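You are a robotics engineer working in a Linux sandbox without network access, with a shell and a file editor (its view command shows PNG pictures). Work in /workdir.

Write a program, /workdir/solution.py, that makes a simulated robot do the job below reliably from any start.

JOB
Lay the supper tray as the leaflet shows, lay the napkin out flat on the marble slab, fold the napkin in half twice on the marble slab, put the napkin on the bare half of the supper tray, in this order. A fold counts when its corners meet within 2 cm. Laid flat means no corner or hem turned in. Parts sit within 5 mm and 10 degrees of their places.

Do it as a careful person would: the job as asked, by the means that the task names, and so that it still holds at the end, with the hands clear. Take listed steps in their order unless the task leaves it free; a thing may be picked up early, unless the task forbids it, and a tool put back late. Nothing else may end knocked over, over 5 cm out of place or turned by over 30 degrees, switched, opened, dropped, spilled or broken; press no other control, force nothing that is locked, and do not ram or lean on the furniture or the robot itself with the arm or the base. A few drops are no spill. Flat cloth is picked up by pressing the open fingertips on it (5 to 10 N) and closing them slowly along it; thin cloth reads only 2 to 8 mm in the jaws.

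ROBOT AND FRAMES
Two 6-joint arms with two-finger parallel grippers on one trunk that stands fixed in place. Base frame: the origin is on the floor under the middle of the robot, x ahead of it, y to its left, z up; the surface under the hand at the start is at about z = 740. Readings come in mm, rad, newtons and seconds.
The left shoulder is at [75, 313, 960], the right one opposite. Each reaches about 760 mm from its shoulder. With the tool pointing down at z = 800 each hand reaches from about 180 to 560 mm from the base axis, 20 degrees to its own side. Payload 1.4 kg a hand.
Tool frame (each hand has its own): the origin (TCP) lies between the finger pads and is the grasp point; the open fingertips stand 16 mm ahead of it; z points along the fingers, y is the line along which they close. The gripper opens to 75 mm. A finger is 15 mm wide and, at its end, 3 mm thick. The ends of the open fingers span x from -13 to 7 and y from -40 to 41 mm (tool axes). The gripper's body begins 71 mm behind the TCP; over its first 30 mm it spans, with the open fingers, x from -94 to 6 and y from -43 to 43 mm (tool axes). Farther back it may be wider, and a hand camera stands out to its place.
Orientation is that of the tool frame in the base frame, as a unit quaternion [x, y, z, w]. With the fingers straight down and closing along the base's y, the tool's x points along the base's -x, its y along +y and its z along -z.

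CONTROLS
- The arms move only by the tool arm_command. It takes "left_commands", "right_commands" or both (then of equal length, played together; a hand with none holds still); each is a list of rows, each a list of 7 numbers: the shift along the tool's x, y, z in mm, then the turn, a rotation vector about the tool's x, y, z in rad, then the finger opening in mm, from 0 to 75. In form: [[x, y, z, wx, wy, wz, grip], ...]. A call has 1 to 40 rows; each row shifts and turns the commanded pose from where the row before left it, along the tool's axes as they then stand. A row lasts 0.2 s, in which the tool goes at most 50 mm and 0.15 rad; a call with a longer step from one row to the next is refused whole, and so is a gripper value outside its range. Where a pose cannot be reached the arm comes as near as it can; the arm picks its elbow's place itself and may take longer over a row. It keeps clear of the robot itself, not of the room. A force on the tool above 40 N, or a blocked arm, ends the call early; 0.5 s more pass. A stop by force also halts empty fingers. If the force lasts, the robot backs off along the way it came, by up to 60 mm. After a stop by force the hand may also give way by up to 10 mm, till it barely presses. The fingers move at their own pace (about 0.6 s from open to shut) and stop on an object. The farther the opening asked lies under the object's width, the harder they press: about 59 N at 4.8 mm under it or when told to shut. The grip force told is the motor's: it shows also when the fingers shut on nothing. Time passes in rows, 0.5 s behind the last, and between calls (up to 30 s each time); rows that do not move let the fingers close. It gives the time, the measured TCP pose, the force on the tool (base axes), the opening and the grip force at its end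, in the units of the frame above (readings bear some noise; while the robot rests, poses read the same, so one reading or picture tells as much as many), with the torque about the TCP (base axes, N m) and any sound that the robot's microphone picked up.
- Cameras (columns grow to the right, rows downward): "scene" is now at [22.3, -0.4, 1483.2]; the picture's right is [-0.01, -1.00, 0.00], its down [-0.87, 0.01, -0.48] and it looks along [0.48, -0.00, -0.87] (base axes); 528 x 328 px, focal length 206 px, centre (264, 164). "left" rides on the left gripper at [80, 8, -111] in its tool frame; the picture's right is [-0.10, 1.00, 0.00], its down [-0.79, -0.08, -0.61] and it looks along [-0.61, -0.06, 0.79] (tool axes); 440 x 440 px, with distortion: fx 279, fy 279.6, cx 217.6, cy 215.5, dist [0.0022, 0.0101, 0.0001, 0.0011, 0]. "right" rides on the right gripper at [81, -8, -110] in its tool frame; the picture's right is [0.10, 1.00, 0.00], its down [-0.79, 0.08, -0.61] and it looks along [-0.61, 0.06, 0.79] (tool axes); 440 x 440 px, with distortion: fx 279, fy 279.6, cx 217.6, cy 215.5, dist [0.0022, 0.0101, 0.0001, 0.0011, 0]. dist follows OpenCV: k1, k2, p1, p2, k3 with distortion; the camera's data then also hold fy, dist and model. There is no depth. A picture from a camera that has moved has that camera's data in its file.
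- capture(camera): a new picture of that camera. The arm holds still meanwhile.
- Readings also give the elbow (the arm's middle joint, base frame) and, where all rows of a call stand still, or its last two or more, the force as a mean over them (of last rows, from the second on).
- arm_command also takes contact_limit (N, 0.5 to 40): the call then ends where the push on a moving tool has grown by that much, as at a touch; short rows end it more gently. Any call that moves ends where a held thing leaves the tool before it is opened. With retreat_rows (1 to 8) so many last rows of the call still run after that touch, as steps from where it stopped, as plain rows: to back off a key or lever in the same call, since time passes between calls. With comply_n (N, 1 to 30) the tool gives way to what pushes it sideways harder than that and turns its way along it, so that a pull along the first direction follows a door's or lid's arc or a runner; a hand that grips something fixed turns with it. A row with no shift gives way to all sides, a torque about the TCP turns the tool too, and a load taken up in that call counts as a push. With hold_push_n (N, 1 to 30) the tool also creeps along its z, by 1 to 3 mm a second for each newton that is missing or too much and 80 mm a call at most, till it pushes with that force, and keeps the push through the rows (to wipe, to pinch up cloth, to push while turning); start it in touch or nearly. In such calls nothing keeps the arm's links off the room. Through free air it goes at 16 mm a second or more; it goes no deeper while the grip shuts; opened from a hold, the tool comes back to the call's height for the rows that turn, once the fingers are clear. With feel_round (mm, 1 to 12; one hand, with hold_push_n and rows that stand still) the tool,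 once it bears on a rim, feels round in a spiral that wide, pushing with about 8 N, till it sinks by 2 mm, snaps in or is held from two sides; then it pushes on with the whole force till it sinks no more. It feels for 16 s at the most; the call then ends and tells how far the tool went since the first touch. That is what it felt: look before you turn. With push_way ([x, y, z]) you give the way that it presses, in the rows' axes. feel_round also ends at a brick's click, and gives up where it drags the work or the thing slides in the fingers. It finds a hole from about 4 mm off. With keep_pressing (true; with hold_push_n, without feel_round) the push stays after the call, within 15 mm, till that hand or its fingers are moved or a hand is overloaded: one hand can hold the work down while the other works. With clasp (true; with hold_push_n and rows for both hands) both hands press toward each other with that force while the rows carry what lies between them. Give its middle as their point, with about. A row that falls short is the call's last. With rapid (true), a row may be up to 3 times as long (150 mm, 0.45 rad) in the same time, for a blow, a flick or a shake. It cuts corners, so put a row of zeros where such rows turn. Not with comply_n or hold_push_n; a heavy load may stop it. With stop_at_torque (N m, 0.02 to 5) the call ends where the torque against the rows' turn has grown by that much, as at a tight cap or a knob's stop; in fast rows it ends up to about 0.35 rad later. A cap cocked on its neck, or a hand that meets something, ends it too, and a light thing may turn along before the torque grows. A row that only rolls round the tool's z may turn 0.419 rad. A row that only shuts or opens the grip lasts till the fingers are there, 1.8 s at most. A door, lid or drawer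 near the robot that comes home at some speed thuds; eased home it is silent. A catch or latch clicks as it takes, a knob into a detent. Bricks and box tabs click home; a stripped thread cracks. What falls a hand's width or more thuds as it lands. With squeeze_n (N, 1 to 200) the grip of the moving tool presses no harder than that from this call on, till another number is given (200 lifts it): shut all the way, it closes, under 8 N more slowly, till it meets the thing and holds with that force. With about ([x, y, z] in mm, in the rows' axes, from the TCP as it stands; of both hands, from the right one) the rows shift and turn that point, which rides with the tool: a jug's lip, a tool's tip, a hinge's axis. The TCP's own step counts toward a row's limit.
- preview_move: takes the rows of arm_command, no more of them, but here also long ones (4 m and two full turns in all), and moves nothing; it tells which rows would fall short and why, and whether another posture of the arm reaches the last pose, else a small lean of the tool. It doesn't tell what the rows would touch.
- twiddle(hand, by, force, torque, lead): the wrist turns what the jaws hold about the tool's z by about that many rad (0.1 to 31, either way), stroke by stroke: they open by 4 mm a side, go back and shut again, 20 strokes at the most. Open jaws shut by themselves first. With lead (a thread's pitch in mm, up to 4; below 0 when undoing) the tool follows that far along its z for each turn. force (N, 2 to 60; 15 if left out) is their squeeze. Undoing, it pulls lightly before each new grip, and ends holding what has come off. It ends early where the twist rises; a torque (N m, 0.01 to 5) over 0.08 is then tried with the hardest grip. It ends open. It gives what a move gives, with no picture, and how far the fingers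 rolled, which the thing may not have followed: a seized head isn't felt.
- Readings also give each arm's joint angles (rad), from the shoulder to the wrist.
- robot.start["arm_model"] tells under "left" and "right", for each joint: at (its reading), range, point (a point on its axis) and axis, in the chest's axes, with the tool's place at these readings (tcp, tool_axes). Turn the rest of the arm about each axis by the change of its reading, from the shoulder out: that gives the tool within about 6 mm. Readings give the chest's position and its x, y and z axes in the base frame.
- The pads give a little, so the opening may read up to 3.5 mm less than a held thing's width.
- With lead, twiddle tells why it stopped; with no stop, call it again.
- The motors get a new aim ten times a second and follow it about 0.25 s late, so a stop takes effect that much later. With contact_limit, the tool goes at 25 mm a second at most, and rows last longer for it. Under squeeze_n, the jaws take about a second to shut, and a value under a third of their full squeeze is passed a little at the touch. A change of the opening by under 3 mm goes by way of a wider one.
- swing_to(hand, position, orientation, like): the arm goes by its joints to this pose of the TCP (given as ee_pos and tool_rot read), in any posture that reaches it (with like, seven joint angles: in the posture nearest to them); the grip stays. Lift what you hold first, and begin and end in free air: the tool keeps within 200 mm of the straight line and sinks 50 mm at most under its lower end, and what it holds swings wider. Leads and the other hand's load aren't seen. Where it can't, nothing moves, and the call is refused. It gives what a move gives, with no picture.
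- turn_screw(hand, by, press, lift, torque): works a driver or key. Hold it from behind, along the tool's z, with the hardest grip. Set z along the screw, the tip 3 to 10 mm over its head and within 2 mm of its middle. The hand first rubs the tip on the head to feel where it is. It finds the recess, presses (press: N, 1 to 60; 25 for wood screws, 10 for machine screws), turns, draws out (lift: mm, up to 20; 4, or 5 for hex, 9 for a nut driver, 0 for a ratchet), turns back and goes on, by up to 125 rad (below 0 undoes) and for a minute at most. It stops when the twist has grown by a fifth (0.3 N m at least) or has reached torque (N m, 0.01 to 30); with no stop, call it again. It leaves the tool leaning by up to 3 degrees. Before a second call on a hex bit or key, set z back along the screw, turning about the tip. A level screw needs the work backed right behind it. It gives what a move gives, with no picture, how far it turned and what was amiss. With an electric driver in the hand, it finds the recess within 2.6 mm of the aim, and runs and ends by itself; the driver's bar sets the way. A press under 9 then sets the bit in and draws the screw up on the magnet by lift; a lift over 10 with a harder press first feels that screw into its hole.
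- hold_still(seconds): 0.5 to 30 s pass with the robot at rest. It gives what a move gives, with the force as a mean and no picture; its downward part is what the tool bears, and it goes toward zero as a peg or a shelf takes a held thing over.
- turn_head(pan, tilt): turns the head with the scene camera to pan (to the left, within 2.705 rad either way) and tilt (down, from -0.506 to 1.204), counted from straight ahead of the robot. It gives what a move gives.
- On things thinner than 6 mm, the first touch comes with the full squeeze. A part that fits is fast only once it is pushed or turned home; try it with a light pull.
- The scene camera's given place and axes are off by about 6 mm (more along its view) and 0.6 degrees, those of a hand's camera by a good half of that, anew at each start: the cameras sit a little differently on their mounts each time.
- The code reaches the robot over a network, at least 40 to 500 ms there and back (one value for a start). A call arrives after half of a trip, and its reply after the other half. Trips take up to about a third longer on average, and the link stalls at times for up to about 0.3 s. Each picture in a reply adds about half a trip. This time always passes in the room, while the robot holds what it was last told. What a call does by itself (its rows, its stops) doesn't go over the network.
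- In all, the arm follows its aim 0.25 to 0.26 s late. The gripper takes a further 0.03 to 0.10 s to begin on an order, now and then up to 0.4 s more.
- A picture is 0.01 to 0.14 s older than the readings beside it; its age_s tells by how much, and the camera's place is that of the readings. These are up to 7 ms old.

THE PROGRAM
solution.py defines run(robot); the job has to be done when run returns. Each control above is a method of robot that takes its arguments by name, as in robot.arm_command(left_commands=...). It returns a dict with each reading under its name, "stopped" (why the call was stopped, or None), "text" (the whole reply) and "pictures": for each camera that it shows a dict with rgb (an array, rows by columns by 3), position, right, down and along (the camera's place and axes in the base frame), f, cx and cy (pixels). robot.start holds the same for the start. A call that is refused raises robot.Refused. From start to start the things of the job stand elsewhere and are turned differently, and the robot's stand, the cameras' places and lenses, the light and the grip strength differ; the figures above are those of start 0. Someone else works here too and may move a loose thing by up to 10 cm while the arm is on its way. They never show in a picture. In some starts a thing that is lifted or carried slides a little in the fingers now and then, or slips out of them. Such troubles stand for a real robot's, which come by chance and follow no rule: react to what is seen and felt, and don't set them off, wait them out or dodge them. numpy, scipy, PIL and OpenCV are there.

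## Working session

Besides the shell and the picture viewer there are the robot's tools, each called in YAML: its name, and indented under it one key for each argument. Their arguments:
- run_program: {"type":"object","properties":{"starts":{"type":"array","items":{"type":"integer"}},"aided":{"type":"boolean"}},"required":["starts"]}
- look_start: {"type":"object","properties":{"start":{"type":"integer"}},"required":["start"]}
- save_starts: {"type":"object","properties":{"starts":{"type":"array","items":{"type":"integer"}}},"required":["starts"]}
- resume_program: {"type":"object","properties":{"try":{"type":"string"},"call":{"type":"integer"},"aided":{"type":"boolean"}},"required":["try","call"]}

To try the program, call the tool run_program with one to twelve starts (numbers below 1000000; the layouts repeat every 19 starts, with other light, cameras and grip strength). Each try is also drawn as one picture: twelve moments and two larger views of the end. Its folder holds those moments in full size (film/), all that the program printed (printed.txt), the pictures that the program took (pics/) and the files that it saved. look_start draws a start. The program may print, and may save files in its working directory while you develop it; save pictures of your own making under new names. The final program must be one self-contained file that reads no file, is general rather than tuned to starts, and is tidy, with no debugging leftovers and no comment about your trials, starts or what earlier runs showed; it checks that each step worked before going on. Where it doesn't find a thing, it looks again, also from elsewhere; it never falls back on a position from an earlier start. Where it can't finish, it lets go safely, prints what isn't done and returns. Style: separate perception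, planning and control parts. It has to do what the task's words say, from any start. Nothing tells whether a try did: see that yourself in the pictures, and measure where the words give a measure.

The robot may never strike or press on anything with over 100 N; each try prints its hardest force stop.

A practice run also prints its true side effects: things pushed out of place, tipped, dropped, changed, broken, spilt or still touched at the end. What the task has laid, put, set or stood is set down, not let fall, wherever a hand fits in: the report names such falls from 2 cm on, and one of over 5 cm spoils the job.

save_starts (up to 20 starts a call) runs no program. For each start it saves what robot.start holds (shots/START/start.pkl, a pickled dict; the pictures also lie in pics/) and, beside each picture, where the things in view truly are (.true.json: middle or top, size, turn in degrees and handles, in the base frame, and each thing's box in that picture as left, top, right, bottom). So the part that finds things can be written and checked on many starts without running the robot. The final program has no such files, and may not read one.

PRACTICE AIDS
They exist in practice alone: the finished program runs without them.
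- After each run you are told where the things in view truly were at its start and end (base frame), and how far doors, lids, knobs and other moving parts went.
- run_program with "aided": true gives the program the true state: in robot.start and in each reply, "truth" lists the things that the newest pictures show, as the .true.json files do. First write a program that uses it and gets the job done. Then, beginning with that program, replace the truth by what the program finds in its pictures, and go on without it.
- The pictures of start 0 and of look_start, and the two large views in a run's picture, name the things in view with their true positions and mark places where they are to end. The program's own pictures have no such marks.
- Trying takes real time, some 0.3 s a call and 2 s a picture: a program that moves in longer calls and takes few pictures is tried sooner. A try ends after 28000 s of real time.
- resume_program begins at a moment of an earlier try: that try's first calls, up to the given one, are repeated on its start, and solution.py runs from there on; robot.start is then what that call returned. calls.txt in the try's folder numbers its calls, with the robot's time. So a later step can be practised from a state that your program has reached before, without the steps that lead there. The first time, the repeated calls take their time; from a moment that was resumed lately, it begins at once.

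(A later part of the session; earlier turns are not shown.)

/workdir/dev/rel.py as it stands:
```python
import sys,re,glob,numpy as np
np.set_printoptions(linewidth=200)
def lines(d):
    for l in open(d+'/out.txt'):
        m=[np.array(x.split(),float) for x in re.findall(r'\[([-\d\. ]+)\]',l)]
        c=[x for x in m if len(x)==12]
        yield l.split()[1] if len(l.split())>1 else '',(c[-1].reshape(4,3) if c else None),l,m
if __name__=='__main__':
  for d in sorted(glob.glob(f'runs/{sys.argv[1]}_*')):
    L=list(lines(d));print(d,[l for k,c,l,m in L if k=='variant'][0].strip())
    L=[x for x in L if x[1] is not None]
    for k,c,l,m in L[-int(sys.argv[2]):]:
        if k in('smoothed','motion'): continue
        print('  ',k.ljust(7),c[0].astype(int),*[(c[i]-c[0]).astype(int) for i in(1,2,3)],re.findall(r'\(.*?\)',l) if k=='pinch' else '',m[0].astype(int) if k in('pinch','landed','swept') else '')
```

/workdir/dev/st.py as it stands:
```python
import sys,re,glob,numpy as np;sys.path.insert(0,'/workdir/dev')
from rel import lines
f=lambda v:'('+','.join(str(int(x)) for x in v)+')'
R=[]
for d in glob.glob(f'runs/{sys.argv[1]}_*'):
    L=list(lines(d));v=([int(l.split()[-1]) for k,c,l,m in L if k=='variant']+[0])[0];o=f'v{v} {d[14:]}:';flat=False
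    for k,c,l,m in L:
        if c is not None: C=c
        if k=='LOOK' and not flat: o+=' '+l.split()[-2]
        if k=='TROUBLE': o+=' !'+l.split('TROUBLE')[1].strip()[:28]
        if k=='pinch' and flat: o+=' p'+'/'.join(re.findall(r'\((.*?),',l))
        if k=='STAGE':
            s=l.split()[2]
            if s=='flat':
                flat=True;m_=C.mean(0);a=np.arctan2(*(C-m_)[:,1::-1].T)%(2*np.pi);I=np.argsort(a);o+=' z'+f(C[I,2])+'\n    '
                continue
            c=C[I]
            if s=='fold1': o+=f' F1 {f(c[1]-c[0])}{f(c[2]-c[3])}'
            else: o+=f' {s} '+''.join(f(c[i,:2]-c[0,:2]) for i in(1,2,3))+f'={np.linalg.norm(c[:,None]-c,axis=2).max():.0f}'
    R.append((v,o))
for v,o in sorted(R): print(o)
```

run_program:
  starts: [418,419,420,421,423,424,430,432,433,434,436]
  aided: true

```text
start 418: the program ran to its end; ended at 829 s after 385 calls; force stops 0; side effects: none; picture: runs/050_start418/film.png
truly, at the start (base frame, mm): pudding cup middle [442.0, 354.0, 767.0], turned -177.0 degrees; cream bottle middle [333.0, 588.0, 780.0], turned 135.0 degrees; cinnamon shaker middle [347.0, 428.0, 779.0], turned 28.0 degrees; pudding spoon middle [240.0, 473.0, 765.0], turned -90.0 degrees; napkin middle [332.0, 163.0, 758.0], its own corners [[353.0, 241.0, 741.0], [363.0, 116.0, 741.0], [297.0, 61.0, 741.0], [220.0, 209.0, 741.0]], 32% lying open; marble slab top [365.0, 180.0, 740.0], turned -90.0 degrees; bare half of the supper tray top [286.0, -150.0, 748.0], turned -90.0 degrees; supper tray middle [350.0, -150.0, 752.0], turned -90.0 degrees; serving board middle [335.0, 470.0, 750.0], turned -90.0 degrees; supper tray leaflet middle [678.0, 158.0, 873.0], turned -100.0 degrees
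truly, at the end (base frame, mm): pudding cup middle [473.0, -83.0, 775.0], turned 131.0 degrees; cream bottle middle [477.0, -159.0, 788.0], turned 30.0 degrees; cinnamon shaker middle [477.0, -223.0, 777.0], turned -145.0 degrees; pudding spoon middle [414.0, -142.0, 762.0], turned -90.0 degrees; napkin middle [285.0, -159.0, 753.0], its own corners [[358.0, -80.0, 749.0], [346.0, -82.0, 750.0], [345.0, -87.0, 751.0], [354.0, -98.0, 750.0]], 26% lying open; marble slab top [365.0, 180.0, 740.0], turned -90.0 degrees; bare half of the supper tray top [286.0, -150.0, 748.0], turned -90.0 degrees
truly, parts that move: left lid clip turns from 0 (shut) to 70 (open) degrees: 70 at the start, 70 to 70 on the way, 70 at the end; little cooker dial turns from 0 (shut) to 180 (open) degrees: 0 at the start, 0 to 0 on the way, 0 at the end
real time 1167 cpu 60 MB 489

start 419: the program ran to its end; ended at 902 s after 419 calls; force stops 0; side effects: none; picture: runs/050_start419/film.png
truly, at the start (base frame, mm): pudding cup middle [477.0, 577.0, 773.0], turned 139.0 degrees; cream bottle middle [296.0, 362.0, 780.0], turned 69.0 degrees; cinnamon shaker middle [365.0, 348.0, 769.0], turned -90.0 degrees; pudding spoon middle [300.0, 492.0, 765.0], turned -93.0 degrees; napkin middle [382.0, 163.0, 758.0], its own corners [[403.0, 241.0, 741.0], [413.0, 116.0, 741.0], [347.0, 61.0, 741.0], [270.0, 209.0, 741.0]], 32% lying open; marble slab top [415.0, 180.0, 740.0], turned -90.0 degrees; bare half of the supper tray top [336.0, -150.0, 748.0], turned -90.0 degrees; supper tray middle [400.0, -150.0, 752.0], turned -90.0 degrees; serving board middle [395.0, 483.0, 750.0], turned -93.0 degrees
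truly, at the end (base frame, mm): pudding cup middle [522.0, -84.0, 775.0], turned 18.0 degrees; cream bottle middle [527.0, -157.0, 788.0], turned -43.0 degrees; cinnamon shaker middle [528.0, -222.0, 777.0], turned 128.0 degrees; pudding spoon middle [465.0, -142.0, 762.0], turned -90.0 degrees; napkin middle [342.0, -167.0, 752.0], its own corners [[413.0, -102.0, 750.0], [412.0, -100.0, 750.0], [420.0, -103.0, 750.0], [418.0, -111.0, 751.0]], 25% lying open; marble slab top [415.0, 180.0, 740.0], turned -90.0 degrees; bare half of the supper tray top [336.0, -150.0, 748.0], turned -90.0 degrees
truly, parts that move: left lid clip turns from 0 (shut) to 70 (open) degrees: 70 at the start, 70 to 70 on the way, 70 at the end; little cooker dial turns from 0 (shut) to 180 (open) degrees: 0 at the start, 0 to 0 on the way, 0 at the end
real time 1225 cpu 63 MB 491

start 420: the program ran to its end; ended at 385 s after 144 calls; force stops 0; side effects: none; picture: runs/050_start420/film.png
truly, at the start (base frame, mm): pudding cup middle [499.0, 589.0, 767.0], turned 72.0 degrees; cream bottle middle [296.0, 707.0, 790.0], turned -2.0 degrees; cinnamon shaker middle [398.0, 713.0, 769.0], turned -132.0 degrees; pudding spoon middle [219.0, 666.0, 765.0], turned -108.0 degrees; napkin middle [332.0, 313.0, 758.0], its own corners [[353.0, 391.0, 741.0], [363.0, 266.0, 741.0], [296.0, 211.0, 741.0], [219.0, 359.0, 741.0]], 32% lying open; marble slab top [365.0, 330.0, 740.0], turned -90.0 degrees; bare half of the supper tray top [286.0, 0.0, 748.0], turned -90.0 degrees; supper tray middle [350.0, 0.0, 752.0], turned -90.0 degrees; serving board middle [309.0, 633.0, 750.0], turned -108.0 degrees
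truly, at the end (base frame, mm): pudding cup middle [499.0, 589.0, 767.0], turned 72.0 degrees; cream bottle middle [296.0, 707.0, 790.0], turned -2.0 degrees; cinnamon shaker middle [398.0, 713.0, 769.0], turned -132.0 degrees; pudding spoon middle [219.0, 666.0, 765.0], turned -108.0 degrees; napkin middle [332.0, 313.0, 758.0], its own corners [[353.0, 391.0, 741.0], [363.0, 266.0, 741.0], [296.0, 211.0, 741.0], [219.0, 359.0, 741.0]], 32% lying open; marble slab top [365.0, 330.0, 740.0], turned -90.0 degrees; bare half of the supper tray top [286.0, 0.0, 748.0], turned -90.0 degrees; left lid clip middle [385.0, -510.0, 833.0], turned to 70.0 degrees (shut 0.0, open 70.0); daisy pitcher middle [425.0, -398.0, 800.0], turned -90.0 degrees; coaster middle [275.0, -395.0, 743.0], turned -90.0 degrees; serving board middle [309.0, 633.0, 750.0], turned -108.0 degrees; little crock middle [385.0, -620.0, 811.0], turned -90.0 degrees; little cooker dial middle [283.0, -620.0, 777.0], turned to 0.0 degrees (shut 0.0, open 180.0); little slow cooker middle [357.0, -620.0, 788.0], turned -90.0 degrees
truly, parts that move: left lid clip turns from 0 (shut) to 70 (open) degrees: 70 at the start, 70 to 70 on the way, 70 at the end; little cooker dial turns from 0 (shut) to 180 (open) degrees: 0 at the start, 0 to 0 on the way, 0 at the end
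Not done: lay the tray, lay the napkin flat, fold it twice, put it on the tray, check the tray (the cup is not in its place: the cup has been moved)
CRASH KeyError('supper tray')
real time 430 cpu 69 MB 362

start 421: the program ran to its end; ended at 909 s after 425 calls; force stops 0; side effects: none; picture: runs/050_start421/film.png
truly, at the start (base frame, mm): pudding cup middle [571.0, 608.0, 767.0], turned 56.0 degrees; cream bottle middle [408.0, 746.0, 759.0], turned -171.0 degrees; cinnamon shaker middle [336.0, 726.0, 755.0], turned 12.0 degrees; pudding spoon middle [304.0, 595.0, 765.0], turned -79.0 degrees; napkin middle [382.0, 313.0, 758.0], its own corners [[403.0, 391.0, 741.0], [413.0, 266.0, 741.0], [346.0, 211.0, 741.0], [269.0, 359.0, 741.0]], 32% lying open; bare half of the supper tray top [336.0, 0.0, 748.0], turned -90.0 degrees; supper tray middle [400.0, 0.0, 752.0], turned -90.0 degrees; serving board middle [398.0, 609.0, 750.0], turned -79.0 degrees
truly, at the end (base frame, mm): pudding cup middle [523.0, 65.0, 775.0], turned 3.0 degrees; cream bottle middle [526.0, -8.0, 788.0], turned 55.0 degrees; cinnamon shaker middle [526.0, -74.0, 777.0], turned -117.0 degrees; pudding spoon middle [465.0, 7.0, 762.0], turned -91.0 degrees; napkin middle [335.0, 2.0, 752.0], its own corners [[386.0, 76.0, 749.0], [384.0, 79.0, 749.0], [403.0, 79.0, 749.0], [406.0, 72.0, 749.0]], 26% lying open; marble slab top [415.0, 330.0, 740.0], turned -90.0 degrees; bare half of the supper tray top [336.0, 0.0, 748.0], turned -90.0 degrees
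truly, parts that move: left lid clip turns from 0 (shut) to 70 (open) degrees: 70 at the start, 70 to 70 on the way, 70 at the end; right lid clip turns from 0 (shut) to 70 (open) degrees: 70 at the start, 70 to 70 on the way, 70 at the end; little cooker dial turns from 0 (shut) to 180 (open) degrees: 0 at the start, 0 to 0 on the way, 0 at the end
real time 1291 cpu 65 MB 498

start 423: the program ran to its end; ended at 911 s after 412 calls; force stops 0; side effects: none; picture: runs/050_start423/film.png
truly, at the start (base frame, mm): pudding cup middle [429.0, 424.0, 767.0], turned 161.0 degrees; cream bottle middle [320.0, 586.0, 790.0], turned 132.0 degrees; cinnamon shaker middle [353.0, 385.0, 769.0], turned -53.0 degrees; pudding spoon middle [239.0, 574.0, 765.0], turned -100.0 degrees; napkin middle [332.0, 213.0, 758.0], its own corners [[353.0, 291.0, 741.0], [363.0, 166.0, 741.0], [297.0, 111.0, 741.0], [220.0, 259.0, 741.0]], 32% lying open; marble slab top [365.0, 230.0, 740.0], turned -90.0 degrees; bare half of the supper tray top [286.0, -100.0, 748.0], turned -90.0 degrees; serving board middle [332.0, 554.0, 750.0], turned -100.0 degrees; supper tray middle [350.0, -100.0, 752.0], turned -90.0 degrees
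truly, at the end (base frame, mm): pudding cup middle [472.0, -34.0, 775.0], turned 109.0 degrees; cream bottle middle [478.0, -109.0, 788.0], turned 36.0 degrees; cinnamon shaker middle [477.0, -172.0, 777.0], turned 146.0 degrees; pudding spoon middle [414.0, -91.0, 762.0], turned -91.0 degrees; napkin middle [298.0, -107.0, 752.0], its own corners [[373.0, -49.0, 749.0], [375.0, -50.0, 749.0], [374.0, -37.0, 750.0], [364.0, -34.0, 753.0]], 24% lying open; marble slab top [365.0, 230.0, 740.0], turned -90.0 degrees; bare half of the supper tray top [286.0, -100.0, 748.0], turned -90.0 degrees
truly, parts that move: left lid clip turns from 0 (shut) to 70 (open) degrees: 70 at the start, 70 to 70 on the way, 70 at the end; little cooker dial turns from 0 (shut) to 180 (open) degrees: 0 at the start, 0 to 0 on the way, 0 at the end
real time 1304 cpu 58 MB 498

start 424: the program ran to its end; ended at 940 s after 438 calls; force stops 0; side effects: none; picture: runs/050_start424/film.png
truly, at the start (base frame, mm): pudding cup middle [339.0, 390.0, 767.0], turned -132.0 degrees; cream bottle middle [415.0, 464.0, 790.0], turned -134.0 degrees; cinnamon shaker middle [332.0, 616.0, 769.0], turned -71.0 degrees; pudding spoon middle [245.0, 539.0, 765.0], turned -106.0 degrees; napkin middle [332.0, 213.0, 758.0], its own corners [[353.0, 291.0, 741.0], [363.0, 166.0, 741.0], [297.0, 111.0, 741.0], [219.0, 259.0, 741.0]], 32% lying open; marble slab top [365.0, 230.0, 740.0], turned -90.0 degrees; bare half of the supper tray top [286.0, -100.0, 748.0], turned -90.0 degrees; supper tray middle [350.0, -100.0, 752.0], turned -90.0 degrees; serving board middle [335.0, 510.0, 750.0], turned -106.0 degrees
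truly, at the end (base frame, mm): cream bottle middle [478.0, -108.0, 788.0], turned 152.0 degrees; cinnamon shaker middle [478.0, -174.0, 777.0], turned 94.0 degrees; napkin middle [453.0, 358.0, 747.0], its own corners [[499.0, 428.0, 741.0], [526.0, 430.0, 741.0], [528.0, 429.0, 741.0], [518.0, 410.0, 751.0]], 24% lying open; marble slab top [365.0, 230.0, 740.0], turned -90.0 degrees; bare half of the supper tray top [286.0, -100.0, 748.0], turned -90.0 degrees
truly, parts that move: left lid clip turns from 0 (shut) to 70 (open) degrees: 70 at the start, 70 to 70 on the way, 70 at the end; little cooker dial turns from 0 (shut) to 180 (open) degrees: 0 at the start, 0 to 0 on the way, 0 at the end
Not done: fold it twice, put it on the tray, check the tray (the napkin's corners don't meet)
real time 1450 cpu 64 MB 504

start 430: the program ran to its end; ended at 494 s after 222 calls; force stops 0; side effects: none; picture: runs/050_start430/film.png
truly, at the start (base frame, mm): pudding cup middle [424.0, 444.0, 777.0], turned -162.0 degrees; cream bottle middle [355.0, 519.0, 790.0], turned 118.0 degrees; cinnamon shaker middle [338.0, 358.0, 755.0], turned -164.0 degrees; pudding spoon middle [220.0, 461.0, 765.0], turned -75.0 degrees; napkin middle [332.0, 213.0, 758.0], its own corners [[353.0, 291.0, 741.0], [363.0, 166.0, 741.0], [297.0, 111.0, 741.0], [220.0, 259.0, 741.0]], 32% lying open; marble slab top [365.0, 230.0, 740.0], turned -90.0 degrees; bare half of the supper tray top [286.0, -100.0, 748.0], turned -90.0 degrees; supper tray middle [350.0, -100.0, 752.0], turned -90.0 degrees; serving board middle [313.0, 482.0, 750.0], turned -75.0 degrees; supper tray leaflet middle [711.0, 167.0, 873.0], turned -101.0 degrees
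truly, at the end (base frame, mm): pudding cup middle [473.0, -35.0, 775.0], turned 145.0 degrees; cream bottle middle [477.0, -108.0, 788.0], turned 28.0 degrees; cinnamon shaker middle [489.0, -144.0, 772.0], turned -46.0 degrees; napkin middle [332.0, 213.0, 758.0], its own corners [[353.0, 291.0, 741.0], [363.0, 166.0, 741.0], [297.0, 111.0, 741.0], [220.0, 259.0, 741.0]], 32% lying open; bare half of the supper tray top [286.0, -100.0, 748.0], turned -90.0 degrees
truly, parts that move: left lid clip turns from 0 (shut) to 70 (open) degrees: 70 at the start, 70 to 70 on the way, 70 at the end; little cooker dial turns from 0 (shut) to 180 (open) degrees: 0 at the start, 0 to 0 on the way, 0 at the end
Not done: lay the tray, lay the napkin flat, fold it twice, put it on the tray, check the tray (the shaker is not in its place: the shaker can't be taken where it is)
real time 547 cpu 78 MB 360

start 432: the program ran to its end; ended at 859 s after 395 calls; force stops 0; side effects: none; picture: runs/050_start432/film.png
truly, at the start (base frame, mm): pudding cup middle [367.0, 590.0, 777.0], turned -175.0 degrees; cream bottle middle [495.0, 648.0, 759.0], turned 96.0 degrees; cinnamon shaker middle [503.0, 511.0, 769.0], turned -60.0 degrees; pudding spoon middle [217.0, 576.0, 765.0], turned -83.0 degrees; napkin middle [332.0, 263.0, 758.0], its own corners [[353.0, 341.0, 741.0], [363.0, 216.0, 741.0], [297.0, 161.0, 741.0], [220.0, 309.0, 741.0]], 32% lying open; marble slab top [365.0, 280.0, 740.0], turned -90.0 degrees; bare half of the supper tray top [286.0, -50.0, 748.0], turned -90.0 degrees; supper tray middle [350.0, -50.0, 752.0], turned -90.0 degrees; serving board middle [311.0, 584.0, 750.0], turned -83.0 degrees
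truly, at the end (base frame, mm): pudding cup middle [472.0, 15.0, 775.0], turned 106.0 degrees; cream bottle middle [477.0, -57.0, 788.0], turned 170.0 degrees; cinnamon shaker middle [477.0, -122.0, 777.0], turned -163.0 degrees; pudding spoon middle [414.0, -40.0, 763.0], turned -90.0 degrees; napkin middle [291.0, -53.0, 752.0], its own corners [[358.0, 13.0, 749.0], [354.0, 21.0, 749.0], [365.0, 18.0, 749.0], [354.0, 14.0, 753.0]], 25% lying open; marble slab top [365.0, 280.0, 740.0], turned -90.0 degrees; bare half of the supper tray top [286.0, -50.0, 748.0], turned -90.0 degrees
truly, parts that move: left lid clip turns from 0 (shut) to 70 (open) degrees: 70 at the start, 70 to 70 on the way, 70 at the end; little cooker dial turns from 0 (shut) to 180 (open) degrees: 0 at the start, 0 to 0 on the way, 0 at the end; right lid clip turns from 0 (shut) to 70 (open) degrees: 70 at the start, 70 to 70 on the way, 70 at the end
real time 1126 cpu 59 MB 495

start 433: the program ran to its end; ended at 1731 s after 710 calls; force stops 0; side effects: none; picture: runs/050_start433/film.png
truly, at the start (base frame, mm): pudding cup middle [411.0, 411.0, 773.0], turned -178.0 degrees; cream bottle middle [351.0, 653.0, 759.0], turned -8.0 degrees; cinnamon shaker middle [379.0, 508.0, 779.0], turned 56.0 degrees; pudding spoon middle [249.0, 541.0, 765.0], turned -99.0 degrees; napkin middle [332.0, 213.0, 758.0], its own corners [[353.0, 291.0, 741.0], [363.0, 166.0, 741.0], [297.0, 111.0, 741.0], [219.0, 259.0, 741.0]], 32% lying open; bare half of the supper tray top [286.0, -100.0, 748.0], turned -90.0 degrees; serving board middle [342.0, 522.0, 750.0], turned -99.0 degrees; supper tray middle [350.0, -100.0, 752.0], turned -90.0 degrees
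truly, at the end (base frame, mm): pudding cup middle [473.0, -33.0, 775.0], turned -134.0 degrees; cream bottle middle [478.0, -107.0, 788.0], turned 11.0 degrees; cinnamon shaker middle [477.0, -172.0, 777.0], turned -117.0 degrees; pudding spoon middle [413.0, -92.0, 762.0], turned -90.0 degrees; napkin middle [381.0, 296.0, 744.0], its own corners [[523.0, 235.0, 741.0], [537.0, 337.0, 741.0], [377.0, 297.0, 743.0], [239.0, 179.0, 742.0]], 53% lying open; marble slab top [365.0, 230.0, 740.0], turned -90.0 degrees; bare half of the supper tray top [286.0, -100.0, 748.0], turned -90.0 degrees
truly, parts that move: left lid clip turns from 0 (shut) to 70 (open) degrees: 70 at the start, 70 to 70 on the way, 70 at the end; little cooker dial turns from 0 (shut) to 180 (open) degrees: 0 at the start, 0 to 0 on the way, 0 at the end
Not done: fold it twice, put it on the tray, check the tray (the napkin doesn't lie flat)
real time 2911 cpu 100 MB 510

start 434: the program ran to its end; ended at 1163 s after 596 calls; force stops 0; side effects: none; picture: runs/050_start434/film.png
truly, at the start (base frame, mm): pudding cup middle [194.0, 518.0, 767.0], turned 136.0 degrees; cream bottle middle [409.0, 434.0, 790.0], turned 99.0 degrees; cinnamon shaker middle [399.0, 339.0, 769.0], turned -159.0 degrees; pudding spoon middle [267.0, 491.0, 765.0], turned -84.0 degrees; napkin middle [382.0, 163.0, 758.0], its own corners [[403.0, 241.0, 741.0], [413.0, 116.0, 741.0], [347.0, 61.0, 741.0], [270.0, 209.0, 741.0]], 32% lying open; marble slab top [415.0, 180.0, 740.0], turned -90.0 degrees; bare half of the supper tray top [336.0, -150.0, 748.0], turned -90.0 degrees; supper tray middle [400.0, -150.0, 752.0], turned -90.0 degrees; serving board middle [362.0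, 498.0, 750.0], turned -84.0 degrees
truly, at the end (base frame, mm): pudding cup middle [524.0, -83.0, 775.0], turned -35.0 degrees; cream bottle middle [529.0, -157.0, 788.0], turned 21.0 degrees; cinnamon shaker middle [529.0, -221.0, 777.0], turned 35.0 degrees; pudding spoon middle [467.0, -139.0, 762.0], turned -90.0 degrees; napkin middle [336.0, -140.0, 751.0], its own corners [[388.0, -54.0, 749.0], [386.0, -54.0, 749.0], [390.0, -54.0, 751.0], [388.0, -62.0, 752.0]], 26% lying open; bare half of the supper tray top [338.0, -149.0, 748.0], turned -90.0 degrees
truly, parts that move: left lid clip turns from 0 (shut) to 70 (open) degrees: 70 at the start, 70 to 70 on the way, 70 at the end; little cooker dial turns from 0 (shut) to 180 (open) degrees: 0 at the start, 0 to 0 on the way, 0 at the end
real time 1558 cpu 76 MB 567

start 436: the program ran to its end; ended at 1018 s after 461 calls; force stops 0; side effects: none; picture: runs/050_start436/film.png
truly, at the start (base frame, mm): pudding cup middle [270.0, 391.0, 767.0], turned -120.0 degrees; cream bottle middle [377.0, 408.0, 780.0], turned -12.0 degrees; cinnamon shaker middle [397.0, 623.0, 779.0], turned -169.0 degrees; pudding spoon middle [274.0, 551.0, 765.0], turned -80.0 degrees; napkin middle [332.0, 213.0, 758.0], its own corners [[353.0, 291.0, 741.0], [363.0, 166.0, 741.0], [297.0, 111.0, 741.0], [219.0, 259.0, 741.0]], 32% lying open; marble slab top [365.0, 230.0, 740.0], turned -90.0 degrees; bare half of the supper tray top [286.0, -100.0, 748.0], turned -90.0 degrees; supper tray middle [350.0, -100.0, 752.0], turned -90.0 degrees; serving board middle [368.0, 565.0, 750.0], turned -80.0 degrees
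truly, at the end (base frame, mm): pudding cup middle [473.0, -35.0, 775.0], turned 136.0 degrees; cream bottle middle [477.0, -107.0, 788.0], turned -93.0 degrees; cinnamon shaker middle [477.0, -173.0, 777.0], turned 11.0 degrees; pudding spoon middle [414.0, -92.0, 762.0], turned -90.0 degrees; napkin middle [287.0, -99.0, 752.0], its own corners [[345.0, -21.0, 749.0], [349.0, -13.0, 749.0], [360.0, -18.0, 751.0], [336.0, -39.0, 753.0]], 27% lying open; marble slab top [365.0, 230.0, 740.0], turned -90.0 degrees; bare half of the supper tray top [286.0, -100.0, 748.0], turned -90.0 degrees
truly, parts that move: left lid clip turns from 0 (shut) to 70 (open) degrees: 70 at the start, 70 to 70 on the way, 70 at the end; little cooker dial turns from 0 (shut) to 180 (open) degrees: 0 at the start, 0 to 0 on the way, 0 at the end
real time 1492 cpu 66 MB 520
```

```bash
cd /workdir && wc -l dev/p*.py && python3 dev/st.py 050
```

```text
   284 dev/p0_geometry.py
   271 dev/p1_views.py
   325 dev/p2_things.py
   227 dev/p3_napkin.py
   127 dev/p4_planning.py
    89 dev/p5_a_itemplan.py
   110 dev/p5_clothplan.py
   178 dev/p6_control.py
   178 dev/p7_hands.py
   242 dev/p8_items.py
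   341 dev/p9_cloth.py
    57 dev/p9z_job.py
    14 dev/pv.py
    21 dev/pz.py
  2464 total
v0 436: 0.32 0.47 0.85 0.94 0.94 z(1,16,1,11)
     p1.8/1.8 F1 (-56,2,5)(25,22,24) p2.1/9.4 F1 (6,7,0)(25,6,5) p3.8 fold2 (10,7)(18,1)(-11,-1)=31 ironed (9,6)(19,-1)(-5,1)=25 even (8,6)(20,0)(-5,-9)=27 even (8,6)(21,-1)(0,-13)=25 p1.8 tray (4,8)(15,3)(-9,-18)=32
v1 424: 0.32 0.43 0.87 !the fingers closed on nothin 0.88 0.95 0.95 z(10,16,5,14)
     p1.7/1.7 F1 (4,-2,-1)(20,-2,9) p2.9 fold2 (6,-2)(9,-5)(-15,-25)=37 ironed (12,-4)(13,-4)(-1,-24)=26 ironed (12,-4)(13,-4)(0,-24)=25 ironed (27,2)(29,1)(19,-18)=29
v2 423: 0.32 0.42 0.95 0.89 0.96 z(8,15,18,11)
     p1.8/2.2 F1 (1,-3,0)(15,6,1) p2.4 fold2 (2,-3)(-3,-2)(-22,2)=28 ironed (1,-3)(1,13)(-12,16)=23 p2.6 tray (2,-1)(1,12)(-9,15)=20
v3 418: !the cup has been moved [None 0.32 0.42 0.92 0.94 z(3,15,1,16)
     p1.7/1.7 F1 (-12,6,0)(-1,2,2) p2.7 fold2 (-12,3)(-12,1)(-12,-6)=16 ironed (-12,3)(-11,2)(-8,-3)=12 p3.6 tray (-12,-2)(-13,-7)(-4,-18)=18
v4 433: 0.32 0.49 0.94 0.95 0.94 z(2,15,1,12)
     p2.0/1.6 F1 (12,8,0)(23,11,-6) p1.6/2.0 F1 (3,18,-1)(11,135,-11) p2.3/2.0 p2.3/2.3 p2.0/2.0 !a hand was stopped ['stopped p2.0/2.3 p2.0/2.3 p2.0/2.0 p2.7 p7.4/1.6 p2.0/1.6 p2.3/1.6 p3.1 p8.2/1.6
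v5 430: !a straight move is out of re !the shaker can't be taken wh !the shaker can't be taken wh !the shaker can't be taken wh !the shaker can't be taken wh !the shaker can't be taken wh !the shaker can't be taken wh !the shaker can't be taken wh
v6 420: !the cup has been moved [None !the cup has been moved [None !the cup has been moved [None !the cup has been moved [None !the cup has been moved [None !the cup has been moved [None !the cup has been moved [None !the cup has been moved [None !the cup has been moved [None
v7 419: 0.32 0.41 0.89 0.96 0.96 z(9,13,4,18)
     p1.7/1.7 F1 (-2,4,1)(-1,-4,7) p4.1 fold2 (-2,4)(5,3)(2,-6)=11 ironed (-1,3)(6,2)(7,-6)=12 p2.6 tray (-1,2)(7,-1)(5,-9)=13
v8 432: 0.32 0.47 0.89 0.96 0.96 z(5,16,13,20)
     p1.4/1.9 F1 (-4,11,0)(18,-1,10) p3.6 fold2 (-4,10)(4,6)(-16,1)=21 ironed (-4,11)(4,7)(-10,7)=15 p2.4 tray (-4,8)(7,5)(-4,1)=12
v9 434: !an arm was stopped on its wa !the cup doesn't go into its  0.32 0.45 0.95 0.89 0.96 z(14,16,3,9)
     p1.8/1.8 F1 (0,3,1)(4,-3,4) p3.0 fold2 (0,2)(3,2)(0,-4)=7 ironed (-1,2)(3,1)(2,-2)=5 p1.8 tray (-2,0)(2,0)(0,-8)=9
v10 421: 0.32 0.39 0.87 0.97 z(6,17,6,20)
     p1.6/1.8 F1 (-1,5,0)(5,2,2) p2.2 fold2 (-2,5)(13,3)(4,-3)=20 ironed (-2,4)(16,7)(17,6)=19 p2.2 tray (-2,3)(17,3)(20,-4)=23
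```

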